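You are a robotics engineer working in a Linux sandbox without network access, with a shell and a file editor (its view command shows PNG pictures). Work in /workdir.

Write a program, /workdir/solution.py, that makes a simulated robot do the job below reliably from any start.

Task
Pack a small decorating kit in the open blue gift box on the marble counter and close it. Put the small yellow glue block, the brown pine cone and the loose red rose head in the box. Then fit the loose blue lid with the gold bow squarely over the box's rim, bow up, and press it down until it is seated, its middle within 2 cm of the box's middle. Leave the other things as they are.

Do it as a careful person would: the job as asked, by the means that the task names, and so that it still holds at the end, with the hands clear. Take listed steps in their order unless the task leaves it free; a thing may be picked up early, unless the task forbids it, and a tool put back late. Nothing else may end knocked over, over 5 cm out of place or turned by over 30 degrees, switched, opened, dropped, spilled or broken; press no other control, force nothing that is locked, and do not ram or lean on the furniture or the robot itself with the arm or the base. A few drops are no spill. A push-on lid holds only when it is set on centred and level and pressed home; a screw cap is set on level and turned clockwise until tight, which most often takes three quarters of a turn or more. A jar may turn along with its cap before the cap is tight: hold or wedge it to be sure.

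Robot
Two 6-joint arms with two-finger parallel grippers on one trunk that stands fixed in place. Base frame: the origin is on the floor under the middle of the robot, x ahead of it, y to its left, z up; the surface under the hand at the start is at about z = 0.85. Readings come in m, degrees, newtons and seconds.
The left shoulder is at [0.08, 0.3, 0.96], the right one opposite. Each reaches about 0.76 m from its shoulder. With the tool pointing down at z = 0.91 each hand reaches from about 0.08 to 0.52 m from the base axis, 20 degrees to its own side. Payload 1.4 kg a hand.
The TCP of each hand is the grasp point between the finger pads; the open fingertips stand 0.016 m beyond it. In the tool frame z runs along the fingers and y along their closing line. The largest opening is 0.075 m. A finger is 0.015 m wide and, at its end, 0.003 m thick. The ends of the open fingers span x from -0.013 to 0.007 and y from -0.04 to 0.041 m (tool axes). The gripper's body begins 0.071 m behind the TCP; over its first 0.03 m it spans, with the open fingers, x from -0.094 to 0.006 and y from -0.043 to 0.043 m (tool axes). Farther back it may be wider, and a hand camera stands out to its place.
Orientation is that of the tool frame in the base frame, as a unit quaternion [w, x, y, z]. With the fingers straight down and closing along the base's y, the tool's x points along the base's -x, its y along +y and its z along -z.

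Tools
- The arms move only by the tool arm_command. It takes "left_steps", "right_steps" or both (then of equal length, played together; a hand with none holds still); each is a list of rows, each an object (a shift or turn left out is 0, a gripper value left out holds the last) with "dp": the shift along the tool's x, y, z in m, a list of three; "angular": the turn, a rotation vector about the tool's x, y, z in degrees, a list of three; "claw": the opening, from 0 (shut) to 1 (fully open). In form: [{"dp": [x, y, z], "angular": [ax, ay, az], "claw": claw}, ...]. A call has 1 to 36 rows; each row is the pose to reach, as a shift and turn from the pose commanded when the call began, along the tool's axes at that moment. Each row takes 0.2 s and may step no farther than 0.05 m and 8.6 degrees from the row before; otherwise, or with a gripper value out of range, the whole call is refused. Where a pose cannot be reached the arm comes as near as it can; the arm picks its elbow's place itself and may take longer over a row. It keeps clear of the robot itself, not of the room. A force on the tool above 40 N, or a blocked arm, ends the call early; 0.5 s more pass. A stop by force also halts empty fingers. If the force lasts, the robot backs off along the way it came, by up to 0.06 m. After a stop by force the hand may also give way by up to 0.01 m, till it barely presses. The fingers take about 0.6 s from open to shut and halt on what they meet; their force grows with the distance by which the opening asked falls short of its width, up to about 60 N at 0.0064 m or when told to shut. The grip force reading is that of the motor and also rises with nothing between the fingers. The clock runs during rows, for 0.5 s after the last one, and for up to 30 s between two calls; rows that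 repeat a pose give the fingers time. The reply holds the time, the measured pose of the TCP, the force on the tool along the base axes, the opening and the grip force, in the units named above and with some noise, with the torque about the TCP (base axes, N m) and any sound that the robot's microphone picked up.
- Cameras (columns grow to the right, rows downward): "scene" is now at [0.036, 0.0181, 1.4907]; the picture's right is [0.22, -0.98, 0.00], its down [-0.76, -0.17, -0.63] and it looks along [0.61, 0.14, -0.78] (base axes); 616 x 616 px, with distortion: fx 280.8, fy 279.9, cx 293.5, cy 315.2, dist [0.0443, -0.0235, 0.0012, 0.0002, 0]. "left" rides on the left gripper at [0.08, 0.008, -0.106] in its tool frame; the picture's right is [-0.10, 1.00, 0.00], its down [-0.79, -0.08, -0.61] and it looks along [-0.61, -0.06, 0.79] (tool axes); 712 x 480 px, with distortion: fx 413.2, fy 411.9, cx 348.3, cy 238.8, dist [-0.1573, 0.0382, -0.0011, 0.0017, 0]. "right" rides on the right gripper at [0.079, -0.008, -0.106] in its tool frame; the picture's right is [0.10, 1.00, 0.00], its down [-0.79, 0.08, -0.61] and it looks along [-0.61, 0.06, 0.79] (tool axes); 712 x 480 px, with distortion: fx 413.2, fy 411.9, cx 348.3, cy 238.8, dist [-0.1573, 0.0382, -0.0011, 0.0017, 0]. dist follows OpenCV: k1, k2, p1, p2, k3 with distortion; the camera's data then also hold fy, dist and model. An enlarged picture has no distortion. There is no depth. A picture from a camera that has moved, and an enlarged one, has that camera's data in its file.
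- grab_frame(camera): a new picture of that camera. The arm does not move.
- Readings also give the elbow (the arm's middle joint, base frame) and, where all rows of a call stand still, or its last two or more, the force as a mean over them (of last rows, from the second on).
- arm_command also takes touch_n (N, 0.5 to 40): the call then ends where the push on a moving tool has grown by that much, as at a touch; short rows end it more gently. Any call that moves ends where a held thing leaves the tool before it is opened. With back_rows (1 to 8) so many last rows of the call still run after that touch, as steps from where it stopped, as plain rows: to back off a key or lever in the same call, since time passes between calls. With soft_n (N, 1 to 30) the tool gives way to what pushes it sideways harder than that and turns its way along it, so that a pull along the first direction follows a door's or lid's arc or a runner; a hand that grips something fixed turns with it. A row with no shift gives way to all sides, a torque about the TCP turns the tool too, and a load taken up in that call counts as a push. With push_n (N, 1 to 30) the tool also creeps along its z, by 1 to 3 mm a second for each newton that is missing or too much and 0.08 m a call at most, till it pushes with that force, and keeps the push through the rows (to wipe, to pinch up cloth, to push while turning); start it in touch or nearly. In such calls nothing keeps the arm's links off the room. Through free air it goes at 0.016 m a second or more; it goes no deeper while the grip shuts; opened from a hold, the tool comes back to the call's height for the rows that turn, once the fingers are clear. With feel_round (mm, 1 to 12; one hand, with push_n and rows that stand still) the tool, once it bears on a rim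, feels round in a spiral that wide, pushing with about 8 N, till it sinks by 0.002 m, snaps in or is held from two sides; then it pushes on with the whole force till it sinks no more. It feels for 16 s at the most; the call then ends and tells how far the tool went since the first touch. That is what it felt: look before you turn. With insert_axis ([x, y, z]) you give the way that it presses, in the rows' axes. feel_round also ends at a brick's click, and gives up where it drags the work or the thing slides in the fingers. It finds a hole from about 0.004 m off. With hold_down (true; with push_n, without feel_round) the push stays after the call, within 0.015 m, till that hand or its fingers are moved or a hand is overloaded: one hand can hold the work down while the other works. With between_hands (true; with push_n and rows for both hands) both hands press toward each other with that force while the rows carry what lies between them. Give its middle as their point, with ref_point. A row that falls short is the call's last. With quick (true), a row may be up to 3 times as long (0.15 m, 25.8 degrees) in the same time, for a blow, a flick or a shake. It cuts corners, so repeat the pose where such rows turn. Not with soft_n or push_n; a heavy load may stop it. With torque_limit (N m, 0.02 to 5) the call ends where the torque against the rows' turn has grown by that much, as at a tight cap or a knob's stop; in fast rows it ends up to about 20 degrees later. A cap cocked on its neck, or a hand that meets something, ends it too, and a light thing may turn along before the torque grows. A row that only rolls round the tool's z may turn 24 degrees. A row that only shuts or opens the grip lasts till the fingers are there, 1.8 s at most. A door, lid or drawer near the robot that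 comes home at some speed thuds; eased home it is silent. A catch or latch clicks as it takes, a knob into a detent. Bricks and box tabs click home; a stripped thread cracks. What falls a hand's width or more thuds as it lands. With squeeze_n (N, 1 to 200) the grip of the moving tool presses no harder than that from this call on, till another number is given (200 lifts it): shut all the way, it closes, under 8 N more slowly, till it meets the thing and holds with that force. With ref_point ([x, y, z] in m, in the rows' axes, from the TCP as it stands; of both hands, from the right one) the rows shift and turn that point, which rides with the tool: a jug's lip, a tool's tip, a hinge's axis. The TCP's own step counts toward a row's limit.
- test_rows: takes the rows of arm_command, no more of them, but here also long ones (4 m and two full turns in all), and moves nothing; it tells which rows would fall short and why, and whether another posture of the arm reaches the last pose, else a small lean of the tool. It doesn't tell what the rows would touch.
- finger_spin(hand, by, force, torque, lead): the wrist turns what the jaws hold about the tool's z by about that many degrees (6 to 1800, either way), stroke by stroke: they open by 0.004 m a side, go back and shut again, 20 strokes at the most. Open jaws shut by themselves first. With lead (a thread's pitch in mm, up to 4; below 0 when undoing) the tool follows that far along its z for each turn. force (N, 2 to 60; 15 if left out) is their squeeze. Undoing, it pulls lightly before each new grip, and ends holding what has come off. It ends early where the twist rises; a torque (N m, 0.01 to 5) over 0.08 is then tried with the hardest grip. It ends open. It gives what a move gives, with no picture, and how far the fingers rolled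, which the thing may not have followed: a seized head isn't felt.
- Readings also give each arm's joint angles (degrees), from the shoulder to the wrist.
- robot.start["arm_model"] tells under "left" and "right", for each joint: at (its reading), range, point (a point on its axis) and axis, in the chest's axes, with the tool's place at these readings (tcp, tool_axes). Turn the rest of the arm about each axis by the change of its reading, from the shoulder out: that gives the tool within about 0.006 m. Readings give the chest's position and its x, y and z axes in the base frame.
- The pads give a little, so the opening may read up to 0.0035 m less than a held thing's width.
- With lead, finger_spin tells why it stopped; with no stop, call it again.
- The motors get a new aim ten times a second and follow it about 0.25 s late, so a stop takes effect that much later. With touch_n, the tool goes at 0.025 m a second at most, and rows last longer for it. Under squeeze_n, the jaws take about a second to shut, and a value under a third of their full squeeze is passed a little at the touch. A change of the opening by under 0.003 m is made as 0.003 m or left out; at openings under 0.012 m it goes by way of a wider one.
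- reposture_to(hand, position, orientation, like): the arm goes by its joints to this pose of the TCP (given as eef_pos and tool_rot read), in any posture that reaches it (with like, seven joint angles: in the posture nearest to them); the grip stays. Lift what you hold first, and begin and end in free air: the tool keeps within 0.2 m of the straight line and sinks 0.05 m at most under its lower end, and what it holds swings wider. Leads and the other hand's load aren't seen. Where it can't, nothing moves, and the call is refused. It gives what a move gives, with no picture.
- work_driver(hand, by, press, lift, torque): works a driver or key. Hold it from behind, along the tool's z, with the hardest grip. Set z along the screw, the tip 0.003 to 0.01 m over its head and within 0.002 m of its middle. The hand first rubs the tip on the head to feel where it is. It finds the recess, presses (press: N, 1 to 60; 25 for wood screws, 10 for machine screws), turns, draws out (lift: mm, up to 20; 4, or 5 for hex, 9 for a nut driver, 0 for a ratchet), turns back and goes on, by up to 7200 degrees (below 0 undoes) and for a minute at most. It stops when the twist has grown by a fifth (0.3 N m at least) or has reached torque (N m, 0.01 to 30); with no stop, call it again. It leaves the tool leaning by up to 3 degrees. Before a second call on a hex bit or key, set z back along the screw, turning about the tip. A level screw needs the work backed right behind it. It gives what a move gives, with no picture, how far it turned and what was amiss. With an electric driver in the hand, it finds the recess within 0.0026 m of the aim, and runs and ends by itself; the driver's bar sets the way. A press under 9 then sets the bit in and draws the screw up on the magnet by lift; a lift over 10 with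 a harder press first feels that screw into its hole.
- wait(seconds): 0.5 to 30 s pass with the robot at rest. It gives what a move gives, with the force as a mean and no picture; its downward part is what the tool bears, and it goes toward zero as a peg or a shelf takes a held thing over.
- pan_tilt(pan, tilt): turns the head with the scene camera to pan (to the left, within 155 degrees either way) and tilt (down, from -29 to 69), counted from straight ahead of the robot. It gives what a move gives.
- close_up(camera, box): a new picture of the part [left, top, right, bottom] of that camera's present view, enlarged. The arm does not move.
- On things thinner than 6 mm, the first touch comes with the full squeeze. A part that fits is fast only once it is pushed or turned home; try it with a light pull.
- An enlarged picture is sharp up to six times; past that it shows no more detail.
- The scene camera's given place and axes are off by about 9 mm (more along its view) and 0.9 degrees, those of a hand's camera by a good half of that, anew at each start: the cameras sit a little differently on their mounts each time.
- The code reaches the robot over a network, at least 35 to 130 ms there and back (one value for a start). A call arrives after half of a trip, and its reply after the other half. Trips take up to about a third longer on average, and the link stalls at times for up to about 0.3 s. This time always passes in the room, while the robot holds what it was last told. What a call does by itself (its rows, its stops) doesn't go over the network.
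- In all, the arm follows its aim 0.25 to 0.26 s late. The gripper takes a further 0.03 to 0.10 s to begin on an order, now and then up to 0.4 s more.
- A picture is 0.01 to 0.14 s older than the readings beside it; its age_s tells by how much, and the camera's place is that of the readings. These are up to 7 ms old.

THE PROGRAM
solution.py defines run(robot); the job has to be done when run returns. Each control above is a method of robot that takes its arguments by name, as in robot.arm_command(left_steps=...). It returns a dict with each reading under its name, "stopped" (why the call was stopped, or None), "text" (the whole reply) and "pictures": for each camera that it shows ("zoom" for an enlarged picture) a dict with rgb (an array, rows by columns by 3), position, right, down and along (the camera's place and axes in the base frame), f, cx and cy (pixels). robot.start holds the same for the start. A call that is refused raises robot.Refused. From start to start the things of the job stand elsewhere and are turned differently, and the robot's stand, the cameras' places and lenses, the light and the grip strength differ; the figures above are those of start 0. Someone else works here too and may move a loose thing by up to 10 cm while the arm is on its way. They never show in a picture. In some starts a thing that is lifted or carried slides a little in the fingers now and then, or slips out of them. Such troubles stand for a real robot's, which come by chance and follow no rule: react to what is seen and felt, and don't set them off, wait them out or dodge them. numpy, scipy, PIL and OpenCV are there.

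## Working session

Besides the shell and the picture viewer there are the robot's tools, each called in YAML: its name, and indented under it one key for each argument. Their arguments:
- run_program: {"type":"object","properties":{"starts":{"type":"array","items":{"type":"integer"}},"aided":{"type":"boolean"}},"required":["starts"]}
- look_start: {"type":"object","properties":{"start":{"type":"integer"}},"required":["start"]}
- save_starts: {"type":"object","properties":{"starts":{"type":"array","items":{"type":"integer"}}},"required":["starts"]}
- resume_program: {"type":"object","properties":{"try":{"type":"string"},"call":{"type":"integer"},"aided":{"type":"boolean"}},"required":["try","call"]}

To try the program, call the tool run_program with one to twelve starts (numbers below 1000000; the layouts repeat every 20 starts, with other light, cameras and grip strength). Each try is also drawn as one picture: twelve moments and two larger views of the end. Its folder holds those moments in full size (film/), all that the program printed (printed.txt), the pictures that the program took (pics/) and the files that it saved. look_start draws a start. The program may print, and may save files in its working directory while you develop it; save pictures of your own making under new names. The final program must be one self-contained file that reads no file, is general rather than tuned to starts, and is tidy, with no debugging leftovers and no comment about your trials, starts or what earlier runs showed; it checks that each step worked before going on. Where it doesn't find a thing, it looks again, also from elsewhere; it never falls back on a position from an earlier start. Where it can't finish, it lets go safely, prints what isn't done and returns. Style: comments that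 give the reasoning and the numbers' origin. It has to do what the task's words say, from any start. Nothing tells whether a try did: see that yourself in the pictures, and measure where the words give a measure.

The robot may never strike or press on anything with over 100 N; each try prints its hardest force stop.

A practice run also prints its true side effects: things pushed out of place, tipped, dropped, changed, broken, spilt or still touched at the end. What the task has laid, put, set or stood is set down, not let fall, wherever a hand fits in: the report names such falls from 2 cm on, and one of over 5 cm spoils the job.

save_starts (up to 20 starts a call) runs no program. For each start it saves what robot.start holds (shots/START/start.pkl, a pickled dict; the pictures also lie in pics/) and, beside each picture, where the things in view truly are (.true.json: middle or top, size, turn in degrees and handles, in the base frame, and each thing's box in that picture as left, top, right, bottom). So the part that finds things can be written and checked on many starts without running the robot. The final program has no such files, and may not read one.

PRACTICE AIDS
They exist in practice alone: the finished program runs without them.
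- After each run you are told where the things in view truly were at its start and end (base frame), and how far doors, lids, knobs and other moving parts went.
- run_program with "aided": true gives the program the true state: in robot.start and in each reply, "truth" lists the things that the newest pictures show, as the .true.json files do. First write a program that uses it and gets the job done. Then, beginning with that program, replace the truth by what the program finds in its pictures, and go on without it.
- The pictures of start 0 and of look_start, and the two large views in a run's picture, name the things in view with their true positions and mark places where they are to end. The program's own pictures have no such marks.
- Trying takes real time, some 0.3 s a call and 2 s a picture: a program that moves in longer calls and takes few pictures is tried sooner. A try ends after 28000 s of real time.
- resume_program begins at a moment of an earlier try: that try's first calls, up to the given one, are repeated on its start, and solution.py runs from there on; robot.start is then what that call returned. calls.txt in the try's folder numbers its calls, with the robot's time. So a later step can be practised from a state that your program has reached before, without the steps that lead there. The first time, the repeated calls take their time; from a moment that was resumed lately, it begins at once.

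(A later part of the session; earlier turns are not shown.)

```bash
cd /workdir; cat src/d_vis.py src/g_eyes.py src/run.py
```

```text
# ---------------------------------------------------------------- pictures

def camera_pose(picture):
    """A picture's camera as the robot tells it (x right, y down, z along)."""
    axes = np.stack([picture["right"], picture["down"], picture["along"]], 1)
    return frame(Rotation.from_matrix(axes).as_matrix(), picture["position"])


class View:
    """A picture with its lens; `camera` gives the camera's pose under the present belief.

    Light and colour cast are judged against `marble`, the counter's colour in this camera.
    """

    def __init__(self, picture, camera, marble=None):
        self.rgb = cv2.GaussianBlur(np.float32(picture["rgb"])[..., :3], (0, 0), 0.8)
        self.focal = np.array([picture["f"], picture.get("fy", picture["f"])])
        self.centre = np.array([picture["cx"], picture["cy"]])
        self.lens = np.array(picture.get("dist", np.zeros(5)), float)
        self.camera, self.pose = camera, camera()
        self.cool = self.rgb[..., 2] - self.rgb[..., 0]
        self.hidden = np.zeros(self.cool.shape, np.float32)
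        self.marble = self.counter_colour() if marble is None else marble

    def project(self, points, pose=None):
        """Pixels of points; those behind or far beside the camera land outside the picture."""
        pose = self.pose if pose is None else pose
        local = (np.asarray(points) - pose[:3, 3]) @ pose[:3, :3]
        x, y = np.moveaxis(local[..., :2] / np.maximum(local[..., 2:], 1e-3), -1, 0)
        k1, k2, p1, p2 = self.lens[:4]
        r2 = np.minimum(x * x + y * y, 3.0)
        gain = 1 + k1 * r2 + k2 * r2 * r2
        bent = vectors(x * gain + 2 * p1 * x * y + p2 * (r2 + 2 * x * x),
                       y * gain + p1 * (r2 + 2 * y * y) + 2 * p2 * x * y)
        return np.clip(bent, -10, 10) * self.focal + self.centre

    def onto_ray(self, point, pixel):
        """The level shift that brings a point onto the ray through a pixel.

        Rays flatter than 0.1 tell little of the distance, so there the point keeps its own.
        """
        flat = cv2.undistortPointsIter(np.reshape((pixel - self.centre) / self.focal, (1, 1, 2)),
                                       np.eye(3), self.lens, None, None, (3, 30, 1e-8))
        ray, offset = self.pose[:3, :3] @ np.r_[flat.ravel(), 1], point - self.pose[:3, 3]
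        ray /= norm(ray)
        distance = (ray[2] * offset[2] + 0.1**2 * norm(offset)) / (ray[2]**2 + 0.1**2)
        return (ray * distance - offset) * [1, 1, 0]

    def eye_in(self, pose):
        return carry(inverse(pose), [self.pose[:3, 3]])[0]

    def sample(self, layer, pixels, outside=0.0):
        pixels = np.asarray(pixels, np.float32)
        flat = pixels.reshape(-1, 2)
        padded = np.resize(flat, (-(-len(flat) // 512), 512, 2))     # OpenCV limits a map's sides
        values = cv2.remap(layer, padded, None, cv2.INTER_LINEAR,
                           borderMode=cv2.BORDER_CONSTANT, borderValue=outside)
        return values.ravel()[:len(flat)].reshape(pixels.shape[:-1])

    def hide(self, pieces):
        """Marks what convex pieces cover, with a few pixels to spare, as the hidden part."""
        mask = np.zeros(self.cool.shape, np.uint8)
        for piece in pieces:
            ahead = piece[(piece - self.pose[:3, 3]) @ self.pose[:3, 2] > 0.02]
            if len(ahead):
                cv2.fillConvexPoly(mask, cv2.convexHull(np.int32(self.project(ahead))), 1)
        self.hidden = np.float32(cv2.dilate(mask, np.ones((9, 9))))

    def counter_colour(self):
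        """The median of the beige pixels on the counter; None if too little of it is in view."""
        pixels = self.project(vectors(*np.mgrid[0.46:0.8:0.01, -0.4:0.5:0.01], TABLE))
        red, green, blue = rgb = np.array([self.sample(self.rgb[..., k], pixels) for k in range(3)])
        beige = (red > green) & (green > 1.12 * blue) & (red < 1.9 * blue) & (green > 70)
        return np.median(rgb[:, beige], 1) if beige.sum() > 150 else None

    def front_edge(self):
        """The x of the counter's front edge: one slab's thickness behind the dark slats under it."""
        xs, ys = np.arange(0.28, 0.6, 0.002), np.arange(-0.35, 0.3, 0.004)
        pixels = self.project(vectors(xs[:, None], ys, TABLE), self.camera())
        light = self.sample(self.rgb[..., 1], pixels)
        return xs[np.argmax(np.percentile(light, 75, axis=1) > 0.75 * self.marble[1])] + 0.022

    def colour(self, name):
        """A layer that is 1 where a pixel has a colour, -1 where not, and 0 where it can't be told.

        The ramps lie midway to the look-alikes.
        """
        marble = np.float32([160, 140, 110] if self.marble is None else self.marble)
        red, green, blue = np.moveaxis(np.log((self.rgb + 8) / (marble + 8)), -1, 0)
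        if name == "blue":          # but not the teal of a tape dispenser
            sure, maybe = ramp(blue - red, 0.35, 0.6) * ramp(2 * green - red - blue, 0.25, 0.05), 0
        elif name == "yellow":      # neither a leaf's green nor red; glare or deep shade may hide it
            hue = abs(red - green - 0.12)
            sure = (ramp((red + green) / 2 - blue, 0.1, 0.28) * ramp(hue, 0.32, 0.22)
                    * ramp(red, -0.75, -0.4))
            maybe = np.maximum(ramp(red, 0.15, 0.3), ramp(red - blue, 0.08, 0.2) * ramp(hue, 0.5, 0.4))
        elif name == "brown":       # dark and warm, but not red; its glints look like a shadow
            maybe = ramp(green, -0.2, -0.5) * ramp(red - blue, -0.2, 0) * ramp(red - green, 0.8, 0.6)
            sure = maybe * ramp(red - green, 0.12, 0.24)
        else:                       # the rose's green sepals may lie before its red
            sure = ramp(red - green, 0.55, 0.9) * ramp(red, -1.2, -0.8)
            maybe = ramp(green - red, 0.03, 0.12) * ramp(green - blue, 0.1, 0.25)
        return np.maximum(2 * sure, maybe + sure) - 1


class Match:
    """The best match of a shape in any of some poses, each slid by up to `reach` metres.

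    `score` is the mean of the colour's layer within the outline, less the colour that spills into
    a band round it; `seen` is the share of the outline that is not hidden.
    """

    def __init__(self, view, layer, shape, poses, reach):
        self.score, self.seen, self.shape, self.pose = 0.0, 0.0, shape, poses[len(poses) // 2]
        middles = carry(poses, [shape.high / 2 * UP])[:, 0]
        centre = view.project(middles[0])
        # The picture is resampled so that the thing spans 48 cells.
        cell = max(abs(view.project(carry(poses, shape.hull)) - centre).max(), 1) / 24
        slide = int(min(reach * view.focal[0] / norm(middles[0] - view.pose[:3, 3]) / cell, 150)) + 1
        steps = np.arange(-32 - slide, 33 + slide) * cell
        grid = centre + vectors(steps, steps[:, None])
        window = view.sample(layer, grid)
        if window.max() < 0.5:
            return
        # What can't be told counts as the colour where it lies between cells that have it.
        closed = cv2.morphologyEx(window.clip(0), cv2.MORPH_CLOSE, np.ones((15, 15)))
        window = np.dstack([window + closed * (1 - abs(window)), window.clip(0)])
        for pose, middle in zip(poses, middles):
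            inside, origin = np.zeros((65, 65), np.uint8), view.project(middle)
            for value, pieces in zip((1, 0), shape.patches(view.eye_in(pose))):
                for piece in pieces:
                    cells = (view.project(carry(pose, piece)) - origin) / cell + 32
                    cv2.fillConvexPoly(inside, cv2.convexHull(np.int32(16 * cells)), value, 8, 4)
            band = cv2.dilate(inside, np.ones((9, 9))) - inside
            kernel = np.dstack([inside / max(inside.sum(), 1), band / -max(float(band.sum()), 1)])
            scores = cv2.matchTemplate(window, np.float32(kernel), cv2.TM_CCORR)
            _, score, _, (u, v) = cv2.minMaxLoc(scores)
            if score > self.score:
                covered = view.sample(view.hidden, grid[v:v + 65, u:u + 65][inside > 0], 1.0)
                self.score, self.seen, self.pixel = score, 1 - covered.mean(), grid[v + 32, u + 32]
                self.pose = shifted(pose, view.onto_ray(middle, self.pixel))


def match_edges(view, thing, pose, reach):
    """Looks up to `reach` pixels to either side of each model edge for the end of the blue.

    Gives the model points that found it, the pixels where, the normals, and how many were in view.
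    """
    rows = thing.edges(view.eye_in(pose))
    rows = rows[view.sample(view.hidden, view.project(carry(pose, rows[:, :3])), 1.0) < 0.1]
    points, thin = rows[:, :3], ~rows[:, 6:].any(1)
    if not len(rows):
        return points, None, None, 0
    pixels, ahead, inward = (view.project(carry(pose, points + 0.001 * step))
                             for step in (0, rows[:, 3:6], rows[:, 6:]))
    tangents = (ahead - pixels) / (norm(ahead - pixels)[:, None] + 1e-9)
    normals = tangents[:, ::-1] * [1, -1]
    normals[np.sum(normals * (inward - pixels), 1) < 0] *= -1
    steps = np.arange(-reach - 4.5, reach + 4.6, 0.5)
    track = pixels[:, None] + steps[:, None] * normals[:, None]
    cool = sum(view.sample(view.cool, track + side * tangents[:, None], np.nan)
               for side in (-1.5, 0, 1.5)) / 3
    # A thin rim is a ridge over 4 pixels to either side, any other edge a step over 1.
    ridge = cool[:, 8:-8] - (cool[:, :-16] + cool[:, 16:]) / 2
    answer = np.nan_to_num(np.where(thin[:, None], ridge, cool[:, 10:-6] - cool[:, 6:-10]))
    answer[view.sample(view.hidden, track[:, 8:-8], 1.0) > 0.1] = 0
    steps = steps[8:-8]
    best = np.argmax((answer * (1 - 0.4 * (steps / reach) ** 2))[:, 1:-1], 1) + 1
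    before, peak, after = (answer[np.arange(len(best)), best + k] for k in (-1, 0, 1))
    good = (peak > 8) & (peak >= np.maximum(before, after))       # 8 levels: above the grain
    offset = steps[best] + 0.25 * (before - after) / np.minimum(before - 2 * peak + after, -1e-6)
    found = pixels + offset[:, None] * normals
    return points[good], found[good], normals[good], len(points)


class Fit:
    """The pose of the box or the lid, refined on its edges in a view.

    `share` is the part of the edges in view that the picture bears out, `count` their number,
    `weight` the information matrix of the pose (for nudged steps, at one pixel of noise).
    """

    def __init__(self, view, thing, pose, reach=14):
        guess, prior = pose, np.repeat([0.01, 0.05], 3) ** -2.0
        self.pose, self.share, self.count, self.weight = pose, 0.0, 0, np.zeros((6, 6))
        for width in (reach, 0.7 * reach, 0.5 * reach, max(reach / 3, 3), 3, 2, 2):
            points, found, normals, total = match_edges(view, thing, pose, width)
            if len(points) < 12:
                return
            for _ in range(3):
                miss, slope = jacobian(lambda step: np.sum(
                    (view.project(carry(nudged(pose, step), points)) - found) * normals, 1), 6)
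                trust = 1 / (1 + (3 * miss / width) ** 2) / max(width / 3, 1) ** 2
                weight = slope.T @ (slope * trust[:, None])
                pull = slope.T @ (trust * miss) + prior * difference(pose, guess)
                pose = nudged(pose, -np.linalg.solve(weight + np.diag(prior), pull))
        self.pose, self.weight = pose, weight
        self.count = int(np.sum(abs(miss) < 1))
        self.share = self.count / total


def fingertip(sign):
    """The corner of an open finger that its hand's camera sees as the tip, in tool axes."""
    return np.array([0.007, sign * (OPEN / 2 + 0.00125), 0.014])


def find_tip(view, tool, sign):
    """The pixel of an open fingertip, or None where something dark behind it spoils its outline."""
    tip, root = view.project(carry(tool, [fingertip(sign), [0, sign * (OPEN / 2 + 0.004), -0.035]]))
    light = view.rgb.mean(2) + 3 * np.maximum(view.cool + 5, 0)       # blue counts as light
    (u, v), (left, top) = np.int32(root), np.int32(tip) - 50
    dark = np.percentile(light[v - 15:v + 15, u - 15:u + 15], 70)
    back = min(np.median(light[top:top + 40, left + 20:left + 80]), 3 * dark)
    mask = np.zeros(light.shape, np.uint8)
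    window = np.s_[top:, min(left, u - 20):max(left + 100, u + 20)]
    mask[window] = light[window] < (dark + back) / 2
    labels = cv2.connectedComponents(cv2.morphologyEx(mask, cv2.MORPH_OPEN, np.ones((5, 5))))[1]
    if not labels[v, u] or back < 1.5 * dark:
        return None
    rows, columns = np.nonzero(labels == labels[v, u])
    below = rows - rows.min()
    widths = np.array([np.sum(below == k) for k in (5, 15, 30)])
    if np.any(abs(widths - [12.5, 21.5, 33.5]) > [3, 4, 6]):          # the taper of a clean tip
        return None
    return np.array([columns[below < 8].mean(), rows.min()])


# ---------------------------------------------------------------- keeping track of the things

class Eyes:
    """Takes pictures, finds the things in them and passes what they show to the belief."""

    def __init__(self, robot, belief, arms, things):
        self.robot, self.belief, self.arms, self.things = robot, belief, arms, things
        self.box = things[0]
        self.whole, self.marble = None, None
        # The spreads cover the error of the scene camera's mount, as the robot's description has it.
        belief.reset("head", np.r_[0.006, 0.006, 0.009, [0.6 * DEGREE] * 3])

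    def head_view(self, picture):
        told = camera_pose(picture)
        view = View(picture, lambda: told @ nudged(np.eye(4), self.belief["head"]), self.marble)
        self.marble = view.marble
        return view

    def wide(self):
        self.whole = self.head_view(self.robot.grab_frame(camera="scene")["pictures"]["scene"])
        if self.marble is None:
            raise Trouble("the marble counter is not in view")
        return self.whole

    @property
    def edge(self):
        return self.whole.front_edge()

    def close(self, point, radius=0.125):
        """An enlarged scene picture of what lies round a point."""
        view, pose = self.whole, self.whole.camera()
        half = radius * view.focal[0] / norm(point - pose[:3, 3])
        size = np.array(view.cool.shape[::-1])
        centre = np.clip(view.project(point, pose), half + 1, size - half - 1)
        box = np.int32(np.r_[centre - half, centre + half]).tolist()
        return self.head_view(self.robot.close_up(camera="scene", box=box)["pictures"]["zoom"])

    def at_box(self, thing):
        """Whether a thing is believed to be in, on or over the box."""
        return (thing is not self.box and thing.anchor is not None and self.box.anchor is not None
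                and self.box.contains(thing.middle))

    def layer(self, view, thing, anywhere=False):
        """Hides what stands before a thing in a view, and gives the layer of its colour."""
        view.pose = view.camera()
        eye, pieces = view.pose[:3, 3], []
        for arm in self.arms:
            gripper, rest = arm.pieces()
            own = norm(eye - arm.tool[:3, 3]) < 0.16
            pieces += gripper if own else gripper + rest
        for other in self.things:
            if other is thing or other.anchor is None:
                continue
            walls, trimmings = other.patches(view.eye_in(other.pose))
            if anywhere:
                before = [other.hull] + trimmings
            elif other is self.box and thing.pose[2, 3] > TABLE + 0.05:
                before = []
            elif other is self.box and self.at_box(thing):
                before = walls
            elif other.packed or norm(other.middle - eye) < norm(thing.middle - eye):
                before = [other.hull] + trimmings
            else:
                before = []
            # Packed items are much smaller than the box and the lid, and lie behind their edges.
            if not (thing.edges and other.packed and not other.edges):
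                pieces += [carry(other.pose, piece) for piece in before]
        if not thing.edges and not thing.holder:       # the slats under the counter are brown too
            near = self.edge - np.array([0.005, 0.2])
            pieces += [block(near, (y, y + 0.1), [TABLE]) for y in np.arange(-0.6, 0.6, 0.1)]
        view.hide(pieces)
        return view.colour(thing.colour) * (1 - view.hidden)

    def match(self, view, thing, reach):
        """The best match of any way in which a thing may lie; None if it is too poor."""
        layer, matches = self.layer(view, thing), []
        ways = [(thing.shape, 0.015)] if thing.holder else product(thing.shapes, (0.015, reach))
        for shape, width in ways:
            # The outline changes with the place, so the wide search is followed by a narrow one.
            match = Match(view, layer, shape, shape.spins(thing.pose, 10 * DEGREE), width)
            match = Match(view, layer, shape, shape.spins(match.pose, 4 * DEGREE), 0.01)
            say("  match", thing.name, type(shape).__name__, width, round(match.score, 2), round(match.seen, 2), (match.pose - thing.pose)[:2, 3] * 1000)  #DEV
            # A part of the outline is enough to bear out the belief, or to start a fit of edges.
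            new = shape is not thing.shape or norm((match.pose - thing.pose)[:2, 3]) > 0.03
            if (match.seen > (0.7 if new and not thing.edges else 0.4)
                    and match.score > 0.45 * match.seen):
                matches.append(match)
        # From some sides two ways of lying look alike, so a new one has to be clearly better.
        return max(matches, key=lambda m: m.score + 0.1 * (m.shape is thing.shape), default=None)

    def sight(self, view, thing, reach=0.11):
        """Looks for a thing within `reach` of where it should be, and learns from it if it is there."""
        before = thing.pose
        measure = self.by_edges if thing.edges else self.by_outline
        miss, pose = measure(view, thing, reach)
        if not miss:
            return False
        if not self.belief.learn(miss, 6):
            # Too far off to be an error of the cameras: the thing has been moved, or has slid.
            say("  MOVED", thing.name, (pose[:3, 3] - before[:3, 3]) * 1000, miss())  #DEV
            resting = not thing.holder and before[2, 3] < TABLE + 0.006
            if resting:
                thing.stand(pose, height=before[2, 3])
            if not (resting and self.belief.learn(miss, 10)):
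                if thing is self.box:
                    thing.stand(before, 0.01)
                    return False
                thing.free(pose if thing.edges else before, 0.01, thing.holder)
                self.belief.learn(miss)
            for item in self.things[2:]:
                if thing is self.box and item.packed:       # the box takes its contents along
                    item.stand(thing.pose @ inverse(before) @ item.pose, 0.01, TABLE + BOX_FLOOR)
        thing.sure = True
        say("  saw", thing.name, thing.pose[:3, 3] * 1000, round(np.degrees(yaw_of(thing.pose)), 1), "moved", (thing.pose - before)[:3, 3] * 1000, "miss", miss())  #DEV
        return True

    def by_outline(self, view, item, reach):
        """The measurement that an item's outline gives, and the pose that it suggests."""
        match = self.match(view, item, reach)
        if not match:
            return None, None
        if match.shape is not item.shape:
            say("  SHAPE", type(match.shape).__name__)  #DEV
            item.shape = match.shape
            item.stand(match.pose, height=item.pose[2, 3])
        # An outline gives the middle to about 1.5 mm, less well where part of it is hidden.
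        spread = 0.0015 * view.focal[0] / norm(item.middle - view.pose[:3, 3]) / match.seen**3

        def miss():
            turned = wrapped(yaw_of(item.pose) - yaw_of(match.pose), min(item.period or np.pi, np.pi))
            return np.r_[(view.project(item.middle, view.camera()) - match.pixel) / spread,
                         bool(item.period and not item.holder) * turned / (8 * DEGREE)]

        return miss, match.pose

    def by_edges(self, view, thing, reach):
        """The same from the edges of the box or the lid, if enough of them show."""
        self.layer(view, thing)
        if view.eye_in(thing.pose)[2] < thing.high + 0.03:
            return None, None            # seen edge-on, its outline says too little
        match = None if thing.holder else self.match(view, thing, reach)
        starts = [thing.pose] + ([match.pose] if match else [])
        fit = max((Fit(view, thing, start, pixels) for start in starts for pixels in (20, 8)),
                  key=lambda fit: fit.count)
        # A fit may cling to a wrong edge, so a poor one is tried again from poses round it.
        for _ in range(2):
            if 0.2 < fit.share < 0.7:
                steps = np.diag(np.repeat([0.008, 8 * DEGREE], 3))
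                fit = max([fit] + [Fit(view, thing, start)
                                   for start in nudged(fit.pose, np.r_[steps, -steps])],
                          key=lambda fit: fit.count)
        say("  fit", thing.name, round(fit.share, 2), fit.count)  #DEV
        # Half of the edges bear out a belief. More must fit elsewhere: box and lid are much alike.
        known = thing.sure and norm((fit.pose - thing.pose)[:3, 3]) < 0.025
        if fit.count < (20 if known else 50) or fit.share < (0.5 if known else 0.6):
            return None, None
        # Neighbouring edge points err alike, so they count as 0.5 px; the model itself is good
        # to 0.3 mm, 0.2 degrees and, as to the distance that its size gives, 0.3 per cent.
        floor = np.diag(np.repeat([0.0003, 0.2 * DEGREE], 3) ** 2)
        ray = 0.003 * (fit.pose - view.pose)[:3, 3]
        floor[:3, :3] += np.outer(ray, ray)
        weights, axes = np.linalg.eigh(fit.weight)
        cov = 0.25 * axes / weights.clip(1) @ axes.T + floor
        root, taken = np.linalg.inv(np.linalg.cholesky(cov)), view.pose
        # Of the turns that look alike, the one nearest to the belief is meant.
        off = yaw_of(inverse(fit.pose) @ thing.pose)
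        pose = fit.pose @ frame(turn(2, off - wrapped(off, thing.period)))
        return lambda: root @ difference(taken @ inverse(view.camera()) @ thing.pose, pose), pose

    def search(self, view, thing, at_box=True):
        """Looks for a thing all over the part of the counter within reach, and then at the box.

        If it is not found, the belief about it stays.
        """
        layer = self.layer(view, thing, anywhere=True)
        edge = self.edge
        grid = product(edge + np.arange(0.04, 0.4, 0.08), np.arange(-0.44, 0.53, 0.08))
        matches = [Match(view, layer, shape, shape.spins(standing(x, y, 0), 10 * DEGREE), 0.05)
                   for (x, y), shape in product(grid, thing.shapes)]
        if at_box and thing.edges and thing is not self.box and self.box.anchor is not None:
            matches += [Match(view, layer, thing.shape, poses, 0.05)
                        for poses in thing.leanings(self.box.pose)]
        matches.sort(key=lambda match: -match.score)
        say("  search", thing.name, [(round(m.score, 2), (m.pose[:2, 3] * 1000).round().tolist()) for m in matches[:3]])  #DEV
        # A small thing is a blur in the whole picture, so even a poor match is worth a closer look.
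        guesses = []
        for match in matches:
            if match.score > 0.05 and all(norm((match.pose - old)[:2, 3]) > 0.03 for old in guesses):
                guesses.append(match.pose)
        del guesses[3:]
        if at_box and thing is not self.box and self.box.anchor is not None:
            guesses.append(shifted(self.box.pose, thing.on_box * UP))
        before = None if thing.anchor is None else thing.pose
        for guess in guesses:
            if guess[2, 3] > TABLE + 0.006:
                thing.free(guess, 0.01)
            else:
                thing.stand(guess, height=guess[2, 3])
            near = self.close(thing.middle) if view is self.whole else view
            if self.sight(near, thing, 0.06) and (at_box or not self.at_box(thing)):
                return True
        if guesses and before is None:
            thing.anchor = None
        elif guesses:
            thing.stand(before, 0.01, before[2, 3])
        return False


def run(robot):
    robot = Logged(robot)  #DEV
    job = Job(robot)
    DEV["log"].guard(job)  #DEV
    if not job.attempt(job.work):
        job.attempt(job.recover, True)
    job.attempt(job.park, *job.arms)
    for item in job.items:
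        if not item.packed:
            print(f"Not done: the {item.name} is not in the box.")
    print("The kit is packed and the box is closed." if job.lid.packed
          else "Not done: the lid is not seated on the box.")
    robot.save()  #DEV
```

```bash
cd /workdir; cat src/e_arm.py; cat src/f_plan.py | head -180
```

```text
# ---------------------------------------------------------------- moving an arm

class Trouble(Exception):
    """A step did not work; the message says what was seen or felt."""


class Arm:
    """One arm. Its methods take true poses; the joints' offsets and friction are hidden here."""

    # Friction lets each joint lag this far behind its command, either way.
    PLAY = np.array([0.18, 0.65, 0.48, 0.35, 0.27, 0.27]) * DEGREE

    # The joints' stiffness in N m a radian, from their lag under a known load.
    STIFFNESS = np.array([80, 80, 80, 10, 10, 10])

    # Fingers that are shut this far hold nothing: the thinnest load, the bow's knot, reads 15 mm.
    EMPTY = 0.01

    def __init__(self, robot, side, belief):
        self.robot, self.side, self.belief = robot, side, belief
        self.link = Linkage(robot.start, side)
        self.take(robot.start)
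        self.command, self.play, self.bias = self.read, np.zeros(6), np.zeros(6)
        self.eye = inverse(self.read) @ camera_pose(robot.start["pictures"][side])
        self.load, self.marble, self.tips = None, None, {-1: [], 1: []}
        # The spreads cover the errors that the robot's description gives.
        belief.reset(side, np.r_[np.array([1, 1.5, 1.5, 3, 2.5, 2.5]) * DEGREE, [0.004] * 3])
        belief.reset(side + " eye", np.repeat([0.004, 0.4 * DEGREE], 3))

    def take(self, reply):
        rot = Rotation.from_quat(np.roll(reply[self.side + "_tool_rot"], -1)).as_matrix()
        self.read = frame(rot, reply[self.side + "_eef_pos"])
        self.width = reply[self.side + "_width"]
        self.grip = reply[self.side + "_gripper_force"]  #DEV

    def pose(self, posture):
        """The true tool pose at a posture as the motors read it."""
        error = self.belief[self.side]
        return shifted(self.link.pose(posture + error[:6]), error[6:])

    def posture(self, pose):
        """The posture that the motors read at a true tool pose."""
        error = self.belief[self.side]
        return self.link.posture(shifted(pose, -error[6:])) - error[:6]

    @property
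    def tool(self):
        return self.pose(self.link.posture(self.read))

    @property
    def mount(self):
        return nudged(self.eye, self.belief[self.side + " eye"])

    def pieces(self):
        """The hand and the arm as convex pieces in the base frame."""
        tool, joints = self.tool, self.link.joints(self.link.posture(self.read))
        ball = block(*[(-LINK_RADIUS, LINK_RADIUS)] * 3)
        return ([carry(tool, piece) for piece in finger_pieces(self.width) + [BODY]],
                [carry(tool, piece) for piece in (MOTOR, STALK, CAMERA)]
                + [np.r_[first + ball, last + ball] for first, last in zip(joints, joints[1:])])

    def view(self, picture=None):
        """A picture from the hand's camera. The first ones also show where that really sits."""
        picture = picture or self.robot.grab_frame(camera=self.side)["pictures"][self.side]
        posture = self.link.posture(camera_pose(picture) @ inverse(self.eye))
        view = View(picture, lambda: self.pose(posture) @ self.mount, self.marble)
        self.marble = view.marble
        for sign, found in self.tips.items():
            if self.width > OPEN - 0.001 and len(found) < 2:
                pixel = find_tip(view, self.pose(posture), sign)
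                found += [] if pixel is None else [pixel]
                if len(found) == 2 and norm(found[0] - found[1]) > 2:    # one of them is wrong
                    del found[0]
                elif len(found) == 2:
                    self.belief.learn(lambda: view.project(fingertip(sign), self.mount) - pixel, 5)
        return view

    def send(self, commands, claw=None, **options):
        """Plays commanded poses as rows. Gives the reason if the robot stopped early."""
        # A row may step 0.05 m and 8.6 degrees at most, so longer steps are split.
        marks = np.r_[[self.command], commands]
        steps = difference(marks[1:], marks[:-1])
        sizes = np.maximum(norm(steps[:, :3]) / 0.048, norm(steps[:, 3:]) / (8 * DEGREE))
        commands = np.concatenate([between(first, last, int(size) + 2)[1:]
                                   for first, last, size in zip(marks, marks[1:], sizes)])
        for first in range(0, len(commands), 36):
            part = commands[first:first + 36]
            rows = [{"dp": step[:3].tolist(), "angular": np.degrees(step[3:]).tolist()}
                    for step in difference(inverse(self.command) @ part, np.eye(4))]
            if claw is not None:
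                rows[0]["claw"] = claw
            reply = self.robot.arm_command(**{self.side + "_steps": rows}, **options)
            self.reply = reply  #DEV
            self.take(reply)
            self.command = part[-1]
            if reply["stopped"] or "out of reach" in reply["text"]:
                # The robot has then set the command to where the tool is.
                self.command, self.play = self.read, np.zeros(6)
                return reply["stopped"] or "a pose was out of reach"
        return None

    def move(self, poses, pace=0.03, gain=0.25, **options):
        """Goes through poses, about `pace` metres a row, easing in and out.

        A joint that reverses gets its play added to the command, so the tool stays on the way.
        Of the lag at the end, the share `gain` corrects later moves: it is partly sag and partly
        chance, and where the tool may touch something it tells nothing.
        """
        marks = np.r_[[self.link.posture(self.read)], self.posture(np.reshape(poses, (-1, 4, 4)))]
        way = self.link.pose(marks)
        steps = difference(way[1:], way[:-1])
        at = np.r_[0, np.cumsum(np.maximum(norm(steps[:, :3]) / pace, norm(steps[:, 3:]) / 0.1))]
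        eased = at[-1] * (1 - np.cos(np.linspace(0, np.pi, int(1.5 * at[-1]) + 3))) / 2
        postures = np.stack([np.interp(eased, at, joint) for joint in marks.T], 1)
        plays = [self.play]
        for step in np.diff(postures, axis=0):
            plays.append(np.clip(plays[-1] + 6 * step, -self.PLAY, self.PLAY))
        commands = self.link.pose((postures + plays + self.bias)[1:])
        self.play = plays[-1]
        stopped = self.send(np.r_[commands, commands[-1:]], **options)
        now = self.link.posture(self.read)
        if gain and not stopped:
            # A joint that hardly moved may be anywhere within its play.
            lag = self.link.posture(self.command) - now - self.bias
            self.play = np.where(abs(now - marks[0]) > DEGREE, self.play,
                                 np.clip(lag, -self.PLAY, self.PLAY))
            self.bias = np.clip(self.bias + gain * (lag - self.play), -2 * DEGREE, 2 * DEGREE)
        # The joints' offsets drift a little with the posture.
        self.belief.loosen(self.side, np.sqrt(abs(now - marks[0]).max())
                           * np.r_[[0.25 * DEGREE] * 6, [0.0008] * 3])
        return stopped

    def go(self, poses, pace=0.03, **options):
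        """A move that has to get through, and with the load if there is one."""
        stopped = self.move(poses, pace, **options)
        if stopped:
            raise Trouble(f"the {self.side} arm {stopped.split(';')[0]}")
        if self.load and self.width < self.EMPTY:
            raise Trouble(f"the {self.load.name} has left the fingers")

    def settle(self, goal, within=0.003):
        """Makes up for a miss. The lead that frees a sticking joint would spoil later moves."""
        bias = self.bias
        for _ in range(4):
            error = difference(goal, self.tool)
            if norm(error[:3]) + 0.03 * norm(error[3:]) < within:
                break
            self.go(goal, gain=0.8)
        self.bias = bias

    def press(self, pose, force):
        """Pushes straight down at a pose; a force of 0 ends the push.

        The wrist is eight times softer than the arm, so a command that merely lay deeper would
        push aslant. Each joint is instead commanded ahead by its own share of the load.
        """
        posture = self.posture(pose)
        torque = -force * jacobian(lambda step: self.pose(posture + step)[2, 3], 6)[1]
        self.play = np.sign(torque) * self.PLAY
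        goal = posture + self.bias + self.play + torque / self.STIFFNESS
        now = self.link.posture(self.command)
        count = int(abs(goal - now).max() / (2 * DEGREE)) + 2
        self.send(self.link.pose(np.linspace(now, goal, count + 1)[np.r_[1:count + 1, count, count]]))

    def open(self, width=OPEN):
        self.send(np.array([self.command] * 2), claw=min(width / OPEN, 1.0))

    def shut(self, squeeze):
        """Closes until the fingers have come to rest.

        Under a light squeeze they close slowly by themselves, which is gentler than small steps.
        """
        self.send(np.array([self.command] * 3), claw=0.0, squeeze_n=squeeze)
        for _ in range(4):
            before = self.width
            self.send(np.array([self.command] * 3))
            if abs(self.width - before) < 0.001:
                break

    @property
    def held(self):
        """The load's pose in the tool's axes."""
        return inverse(self.tool) @ self.load.pose if self.load else None

    def hold(self, thing, held):
        self.load = thing
        thing.free(self.tool @ held, 0.003, self)

    def release(self, width):
        """Opens the fingers, and gives the thing that was their load."""
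        thing, self.load = self.load, None
        thing.free(thing.pose, 0.005)
        self.open(width)
        return thing


# ---------------------------------------------------------------- planning

FINGER_POINTS = wire(finger_pieces(0.002), 0.015)
BODY_POINTS = wire([BODY], 0.02)
OUTER_POINTS = wire([MOTOR, STALK, CAMERA], 0.025)
RISE = 0.125        # a way up from a grip is this high, which takes a load over the box's rim
WAY = np.array([0, 0.1, 0.22, 0.36, 0.5, 0.65, 0.8, 1])


def away(link, poses, amount, lift, back, side, lean):
    """Poses moved up, back toward the arm's base and sideways, and leant outward, by an amount."""
    outward = turn(2, link.bearing(poses[..., :3, 3]))
    shift = outward @ vectors(-back * amount, side * amount, lift * amount)[..., None]
    rot = outward @ turn(1, -lean * amount) @ np.swapaxes(outward, -1, -2)
    return frame(rot @ poses[..., :3, :3], poses[..., :3, 3] + shift[..., 0])


def way_up(link, pose, back, side, lean):
    """The way from a grip into free air, for one grip or many.

    It begins square to the closing line, so that the fingers slide past what lies between them.
    """
    pose = pose[..., None, :, :]
    way = away(link, pose, WAY, RISE, *(np.asarray(part)[..., None] for part in (back, side, lean)))
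    closing = pose[..., :3, 1]
    across = np.sum((way - pose)[..., :3, 3] * closing, -1) * ramp(WAY, 0.7, 0.25)
    return shifted(way, -across[..., None] * closing)


def in_sight(cameras, box, points):
    """Which points a hand's camera sees past the box's walls, for one pose of it or many."""
    x, y, z = np.moveaxis(carry(inverse(cameras), points), -1, 0)
    framed = (abs(x) < 0.7 * z) & (-0.45 * z < y) & (y < -0.1 * z)       # clear of the fingers
    return framed & past_walls(cameras[..., :3, 3], box, points)


def past_walls(eyes, box, points):
    """Whether the lines from low points up to an eye cross none of the box's walls."""
    points, eyes = carry(inverse(box.pose), points), carry(inverse(box.pose), eyes[..., None, :])
    to_rim = (eyes - points) * (BOX_HIGH - points[:, 2:]) / (eyes - points)[..., 2:]
    inside = [abs(points + share * to_rim)[..., :2].max(-1) < BOX_HALF for share in (0, 0.3, 0.6, 1)]
    return np.all(inside, 0) | ~np.any(inside, 0)


class Planner:
    """Chooses poses and ways for an arm, among the things as they are now believed to stand.

    Costs are about 1 for a mild drawback; one over FAILS means a touch or a pose out of reach.
    """

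    FAILS = 12

    def __init__(self, arm, things, area, edge):
        self.arm, self.link, self.edge = arm, arm.link, edge
        self.solids = {}
        self.waiting = sum(not thing.packed for thing in things if not thing.edges) - 1
        for thing in things:
            if thing.anchor is not None and not thing.holder:
                self.solids[thing.name] = (thing.pose, thing.half, thing.corner, thing.high)
                if thing.name == Lid.name:
                    self.solids["bow"] = (thing.pose, [0.015, 0.043], 0.01, BOW[:, 2].max())
        # The other things on the counter are not modelled. They stand round the area where the
        # job's things were seen, so all that lies 0.11 m beyond or beside it counts as 0.1 m high.
        (_, right), (far, left) = area
        for name, place in (("far", (far + 0.61, 0)), ("right", (0.85, right - 0.61)),
                            ("left", (0.85, left + 0.65))):
            self.solids[name] = (standing(*place, 0), [0.5, 0.5], 0.0, 0.1)
        # Within that area the counter is sure to be there to set something down on.
        self.spots = [(edge + 0.08, max(far, edge + 0.15)), (right, left), (-np.pi, np.pi)]

    def gap(self, points, skip=(), inside=False):
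        """The least distance of points from the solids; with `inside`, the box is hollow.

        The counter's height is known far better than the rest, so it gets 8 mm of credit.
        """
        x, y, z = np.moveaxis(np.float32(points), -1, 0)
        gap = z - np.float32(TABLE + inside * BOX_FLOOR - 0.008)
        for name, (pose, half, corner, high) in self.solids.items():
            hollow = inside and name == Box.name
            if name in skip:
                continue
            near = z < float(pose[2, 3] + abs(pose[2, :3]) @ np.r_[half, high]) + 0.03
            if not hollow:
                size = norm(half) + 0.03
                near &= (abs(x - float(pose[0, 3])) < size) & (abs(y - float(pose[1, 3])) < size)
            local = carry(inverse(pose), np.c_[x[near], y[near], z[near]])
            u, v = (abs(local[:, :2]) - half + corner).T
            flat = np.where((u > 0) & (v > 0), np.hypot(u, v), np.maximum(u, v)) - corner
            flat, over = -flat - BOX_WALL if hollow else flat, local[:, 2] - high
            gap[near] = np.minimum(gap[near], np.where(
                (flat > 0) & (over > 0), np.hypot(flat, over), np.maximum(flat, over)))
        return gap.min(-1)

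    def strain(self, way, width, load=None, held=None, skip=(), inside=False, wanted=0.012):
        """The cost of each pose on ways, for coming near things or the ends of the arm's range.

        `held` is the pose of the load in the tool's axes; `skip` names solids that may be touched.
        """
        spread = np.sign(FINGER_POINTS) * [0, 0.5, 0]
        fingers = FINGER_POINTS + spread * (np.asarray(width)[..., None, None, None] - 0.002)
        postures = self.arm.posture(way)
        gaps = [self.gap(carry(way, fingers), skip, inside),
                self.gap(carry(way, BODY_POINTS), skip, inside),
                self.gap(carry(way, OUTER_POINTS)),
                self.gap(self.link.joints(postures)[..., 2:, :] - LINK_RADIUS * UP)]
        risk = 0
        if load:
            places = way @ held[..., None, :, :]
            gaps.append(self.gap(carry(places, load.bulk), skip, inside))
            # A load that is lost has to stay on the counter, and may roll about as far as it fell.
            reach = np.clip(places[..., 2, 3] - TABLE + 0.02, 0, 0.12)
            risk = 3 * np.square(np.maximum(self.edge + reach - places[..., 0, 3], 0) / 0.1)
        # Either square is 9 where nothing is left to spare.
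        return (np.square(3 * np.maximum(1 - np.min(gaps, 0) / wanted, 0))
                + np.square(3 * np.maximum(1 - self.link.room(postures) / 0.015, 0)) + risk)

    def route(self, goal):
        """A way from the tool to a goal: straight in the joints, and no higher than it has to be."""
        arm, along_way = self.arm, np.linspace(0, 1, 17)
        first, last = arm.posture(arm.tool), arm.posture(goal)
        straight = arm.pose(first + (1 - np.cos(np.pi * along_way))[:, None] / 2 * (last - first))
        hump, heights = np.sin(np.pi * along_way), straight[:, 2, 3] - straight[:, 2, 3].min()

        def ways(level, back, lean):
            lift = np.maximum(level[:, None] - heights, 0) * ramp(hump, 0, 0.55)
            way = away(self.link, straight, hump, 0, back[:, None], 0, lean[:, None])
            return shifted(way, lift[..., None] * UP)

        def cost(level, back, lean):
            strain = self.strain(ways(level, back, lean), arm.width, arm.load, arm.held, wanted=0.025)
            # The ends are given, so only what is worse than they are counts.
            allowed = np.maximum(strain[:, :1] * (1 - along_way) ** 4, strain[:, -1:] * along_way ** 4)
            return (np.maximum(strain - allowed, 0).max(1) + 5 * (level + abs(back)) + abs(lean)
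                    + 20 * bool(arm.load) * np.maximum(level - heights.max(), 0))

        if cost(*np.zeros((3, 1)))[0] < 0.3:
            return straight
        best, least = cheapest(cost, [(0, heights.max() + 0.15), (-0.06, 0.12), (-0.3, 0.6)], 12)
        if least > self.FAILS:
            raise Trouble(f"the {arm.side} arm has no free way")
        return ways(*best[:, None])[0]

    def lookout(self, point, slant):
        """A pose from which the hand's camera sees a point past the fingers.

        The hand is turned by about `slant` from the arm's plane.
        """
        def poses(turned, pitch, bank, distance):
            rot = pointing(self.link.bearing(point) + turned, pitch, bank)
            return frame(rot, point - (rot @ vectors(-0.033, 0, distance)[..., None])[..., 0])

        def cost(turned, pitch, bank, distance):
            strain = self.strain(poses(turned, pitch, bank, distance)[:, None], OPEN, wanted=0.04)
            return (strain[:, 0] + 4 * ((turned - slant) ** 2 + (pitch - 0.25) ** 2 + bank ** 2)
                    + 10 * distance)

        return poses(*cheapest(cost, [(-1.3, 1.3), (-0.3, 1.1), (-0.6, 0.6), (0.14, 0.25)], 20)[0])

    def peek(self, box, points):
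        """The pose from which the hand's camera sees most of some points in and round the box."""
        def poses(turned, pitch, bank, *shift):
            rot = pointing(self.link.bearing(box.middle) + turned, pitch, bank)
            return frame(rot, box.middle + vectors(*shift))

        def cost(*values):
            tools = poses(*values)
            unseen = 1 - in_sight(tools @ self.arm.mount, box, points).mean(1)
            return self.strain(tools[:, None], OPEN, wanted=0.03)[:, 0] + 10 * unseen

        ranges = [(-2.2, 2.2), (-0.5, 1.1), (-0.9, 0.9), (-0.1, 0.15), (-0.15, 0.15), (0.07, 0.25)]
        return poses(*cheapest(cost, ranges, 40)[0])

    # A way up is chosen by how far it goes back and sideways, and how much the hand leans out.
    WAY_RANGES = [(-0.02, 0.11), (-0.04, 0.04), (-0.1, 0.35)]

    def way_out(self):
        """The way up into free air from where the hand is."""
        arm, box = self.arm, self.solids.get(Box.name)
```

```bash
cd /workdir; cat src/f_plan.py | tail -n +181; cat src/dev_log.py; cat build.sh
```

```text
        inside = bool(box) and abs((inverse(box[0]) @ arm.tool)[:2, 3]).max() < BOX_HALF

        def cost(back, side, lean):
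            strain = self.strain(way_up(self.link, arm.tool, back, side, lean), arm.width, arm.load,
                                 arm.held, inside=inside)
            return strain.mean(1) + 30 * (side**2 + back**2) + 3 * lean**2

        ranges = [(-0.08, 0.11), (-0.05, 0.05), (-0.2, 0.5)]
        return way_up(self.link, arm.tool, *cheapest(cost, ranges, 15)[0])

    def set_down(self, wanted):
        """The way up from a free spot on the counter, near a wanted point, for the hand's load."""
        load, held = self.arm.load, self.arm.held

        def ways(x, y, yaw, *way):
            return way_up(self.link, standing(x, y, yaw) @ inverse(held), *way)

        def cost(x, y, yaw, back, side, lean):
            way = ways(x, y, yaw, back, side, lean)
            return (self.strain(way, OPEN, load, held, wanted=0.03).max(1) + 3 * lean**2
                    + 20 * np.hypot(x - wanted[0], y - wanted[1]) + 100 * (side**2 + back**2))

        return ways(*cheapest(cost, self.spots + self.WAY_RANGES, 30)[0])

    def picks(self, item, turned, pitch, bank, width, back, side, lean):
        """Ways up from grips on an item, and their costs."""
        heading = self.link.bearing(item.middle) + turned
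        if item.period:
            heading = heading - wrapped(heading - yaw_of(item.pose), min(item.period, np.pi))
        rot = pointing(heading, pitch, bank)
        # The middle of the pads goes to the item's waist, if the tips then clear the counter.
        point = np.r_[item.middle[:2], item.pose[2, 3] + item.waist] - rot @ [-0.003, 0, 0.004]
        tips = (rot[:, 2] * [0.006, 1, 0.016]).T
        lowest = point[:, 2] - abs(tips[0]) - abs(tips[1]) * width / 2 + tips[2]
        raised = np.maximum(item.pose[2, 3] + 0.004 - lowest, 0)
        way = way_up(self.link, frame(rot, point + raised[:, None] * UP), back, side, lean)
        cost = (self.strain(way, width, skip=[item.name]).max(1) + 0.4 * (turned**2 + pitch**2)
                + 0.5 * (bank / item.bank) ** 2 + (raised / 0.008) ** 2 + ((OPEN - width) / 0.015) ** 2
                + 100 * (side**2 + (back - RISE * np.sin(pitch)) ** 2) + 3 * lean**2)
        return way, cost

    def drops(self, item, box, held, u, v, turned, tip, bank, fall, back, side, lean):
        """Ways up from places in the box for an item with a given hold, and their costs."""
        upright = np.swapaxes(held[..., :3, :3], -1, -2)       # the tool, if the item stands
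        heading = np.arctan2(upright[..., 1, 1], upright[..., 0, 1]) - np.pi / 2
        rot = (turn(2, self.link.bearing(box.middle) + turned) @ turn(0, bank) @ turn(1, -tip)
               @ turn(2, -heading))
        sunk = (item.hull @ rot[:, 2].T).min(0)
        place = carry(box.pose, vectors(u, v, BOX_FLOOR + fall - sunk))
        way = way_up(self.link, frame(rot, place) @ inverse(held), back, side, lean)
        # The places farthest from the shoulder are filled first: they get shut in later.
        nearness = norm(box.middle[:2] - self.link.base[:2]) + 0.05 - norm(
            place[:, :2] - self.link.base[:2])
        cost = (self.strain(way, item.width + 0.008, item, held, [item.name], True, 0.008).max(1)
                + self.waiting * (10 * nearness + 40 * (0.06 - np.hypot(u, v))) + 0.2 * turned**2
                + (tip**2 + bank**2) / item.lean**2 + 3 * lean**2 + 50 * (side**2 + back**2))
        # A fall of 20 mm no longer counts as setting down; 12 mm leaves room for error.
        return way, cost + (fall / 0.006) ** 2 + (np.maximum(fall - 0.012, 0) / 0.003) ** 2

    def drop_ranges(self, item):
        return [(-0.042, 0.042), (-0.042, 0.042), (-1.9, 1.9), (-item.lean, 2 * item.lean),
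                (-item.lean, item.lean), (0, 0.025)] + self.WAY_RANGES

    def pick(self, item, box):
        """A grip that also lets the item into the box: both costs, its own, its way up and opening."""
        ranges = [(-1.9, 1.9), (-0.3, 0.95), (-item.bank, item.bank),
                  (2 * item.half[1] + 0.012, OPEN)] + self.WAY_RANGES

        def cost(*values):
            way, taking = self.picks(item, *values[:7])
            return taking + self.drops(item, box, inverse(way[:, 0]) @ item.pose, *values[7:])[1]

        best, least = cheapest_of_three(cost, ranges + self.drop_ranges(item), 80, 9)
        way, taking = self.picks(item, *best[:7, None])
        return least, taking[0], way[0], best[3]

    def drop(self, item, box, blocked):
        """The way up from the best place in the box for the item in the hand, and its cost.

        `blocked` lists places, in the box's frame, where the hand did not get down.
        """
        held = self.arm.held

        def cost(u, v, *values):
            return (self.drops(item, box, held, u, v, *values)[1]
                    + sum(10 * ramp(np.hypot(u - x, v - y), 0.025, 0) for x, y in blocked))

        best, least = cheapest_of_three(cost, self.drop_ranges(item), 50, 2)
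        self.last = best  #DEV
        return self.drops(item, box, held, *best[:, None])[0][0], least

    def bow_ways(self, places, grips, load=None):
        """The cost of coming straight down to places of the lid, with grips on its bow."""
        on_box = [Box.name] if places[0, 2, 3] > TABLE + 0.06 else []
        way = shifted((places @ grips)[:, None], np.array([0, HOVER / 2, HOVER])[:, None] * UP)
        return self.strain(way, OPEN, load, inverse(grips), [Lid.name, "bow"] + on_box).max(1)

    def lid_move(self, lid, source, target, pitch, end, twist):
        """The cost of taking the lid from one place to another.

        The open fingers may come down with a twist, since the lid turns to them as they shut.
        """
        grips = bow_grip(pitch, end)
        source = source @ frame(turn(2, twist))
        return (self.bow_ways(source, grips)
                + self.strain((source @ grips @ STAND_OFF)[:, None], OPEN)[:, 0]
                + self.bow_ways(target, grips, lid) + 2 * pitch**2 + 8 * twist**2)

    def closing(self, lid, box, source, quarter, *grip):
        """The cost of taking the lid onto the box, which the hook pushes 1 cm farther away."""
        outward = turn(2, self.link.bearing(box.middle))[:, 0]
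        return self.lid_move(lid, source, shifted(seat(box, quarter), 0.01 * outward), *grip)

    GRIP_RANGES = [(-0.2, 1.1), (-0.49, 1.49), (-0.75, 0.75)]
    CLOSING_RANGES = [(-0.49, 3.49)] + GRIP_RANGES


HOVER = 0.05            # height over its seat from which the lid comes down: 2 cm over the rim
STAND_OFF = frame(pos=(0, 0, -0.06))    # from here the hand's camera sees the whole lid


def bow_grip(pitch, end):
    """Tool poses on the bow's knot in the lid's frame, from either end of the bow.

    The pads close across the ribbon of the loops, and the tips stay 2.5 mm over the lid's top.
    """
    rot = pointing(BOW_SKEW + (np.round(end) - 0.5) * np.pi, pitch)
    point = -rot @ [-0.003, 0, 0.006]
    point[..., 2] = LID_HIGH + 0.0025 + 0.016 * np.cos(pitch) + 0.005 * abs(np.sin(pitch))
    return frame(rot, point)


def seat(box, quarter):
    """The pose of the seated lid, for a number of quarter turns."""
    return box.pose @ frame(turn(2, np.round(quarter) * np.pi / 2), LID_SEAT * UP)


def hook(seated, toward):
    """The lid's way onto the box, from above its seat, with the corner nearest to a point first.

    Coming straight down would need the lid within 1.5 mm. So it comes tilted by 9 degrees and
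    6 mm wide, till that corner hangs 10 mm under the rim while the next ones are 5 mm over it.
    It then moves in until the skirt has pushed the light box 4 mm along, which squares the two,
    and keeps it pushed while it is levelled. This forgives 6 mm of error every way.
    """
    out = np.r_[np.sign(carry(inverse(seated), [toward])[0, :2]), 0]
    corner, rim = LID_HALF * out, BOX_HIGH - LID_SEAT
    # Tilt in degrees, the corner's offset outward, and its height over the rim.
    stages = [(9, 0.006, 0.012), (9, 0.006, -0.01), (9, -0.0056, -0.01), (5, -0.0066, -0.014),
              (1, -0.0076, -0.017), (0, -0.007, -0.022), (0, -0.007, -rim)]
    steps = [np.r_[offset * out + (rim + height) * UP, tilt * DEGREE * np.cross(UP, out) / norm(out)]
             for tilt, offset, height in stages]
    return seated @ nudged(frame(pos=corner), steps) @ frame(pos=-corner)


# ---- development logger
import pickle as _pk, time as _time
DEV = {"t0": _time.time(), "lines": []}
np.set_printoptions(suppress=True, linewidth=220, precision=1)
_LOG = open("log.txt", "a")
def say(*a):
    print("[%3d %s]" % (DEV["log"].n if "log" in DEV else 0, DEV["log"].pic if "log" in DEV else ""), *a, flush=True, file=_LOG)
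class Logged:
    def __init__(self, robot):
        self.truth = {}; self._r = robot; self.Refused = robot.Refused; self.start = robot.start
        self.log = [("start", {}, self._slim(robot.start))]; self.n = 0; self.pic = ""
        DEV["log"] = self
    def _slim(self, r):
        r = dict(r); r["pictures"] = {k: {a: b for a, b in p.items() if a != "rgb"} for k, p in r.get("pictures", {}).items()}
        for t in r.get("truth", []) or []:
            if hasattr(self, "truth"): self.truth[t["name"]] = t
        return r
    def __getattr__(self, name):
        def call(**kw):
            r = getattr(self._r, name)(**kw)
            self.n += 1
            if "camera" in kw: self.pic = kw["camera"][0] + ("z" if name == "close_up" else "")
            self.log.append((name, kw, self._slim(r)))
            if name == "arm_command":
                extra = [l for l in r["text"].split("\n") if not l.startswith(("t:", "left", "right", "chest", "head"))]
                if r["stopped"] or extra: say("REPLY", r["stopped"], [e[:300] for e in extra if not e.startswith("tru")])
            return r
        return call
    def note(self, key, value):
        self.log[-1][2].setdefault("notes", {})[key] = value
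    def guard(self, job):
        work = job.work
        def guarded():
            try: work()
            finally: self.save()
        job.work = guarded
    def save(self):
        _pk.dump(self.log, open("log.pkl", "wb"))
        say("real time %.0f s" % (_time.time() - DEV["t0"]))
def true_of(name):
    t = DEV["log"].truth.get(name)
    return t and (t["centre"], t["yaw"], t["tilt"], t["foot_top_z"])
def true_rel():
    a, b = true_of("box lid"), true_of("gift box")
    return ("TRUE", (np.array(a[0]) - b[0]) * 1000 - [0, 0, 48.5], (a[1] - b[1] + 45) % 90 - 45, a[2]) if a and b else ()
def truth_of(thing, arm):
    t = true_of({"lid": "box lid"}.get(thing.name, thing.name))
    if t: say("    TRUE", thing.name, t, "est-true", (thing.middle - t[0]) * 1000)
#!/bin/bash
# dev build: ./build.sh [tmp/exp.py] ; final build: ./build.sh final
cd /workdir
if [ "$1" = final ]; then
  cat src/[a-z]_*.py src/run.py | grep -v '#DEV' > solution.py
else
  cat src/[a-z]_*.py src/dev_log.py src/run.py $1 > solution.py
fi
python -m py_compile solution.py && wc -l solution.py
```

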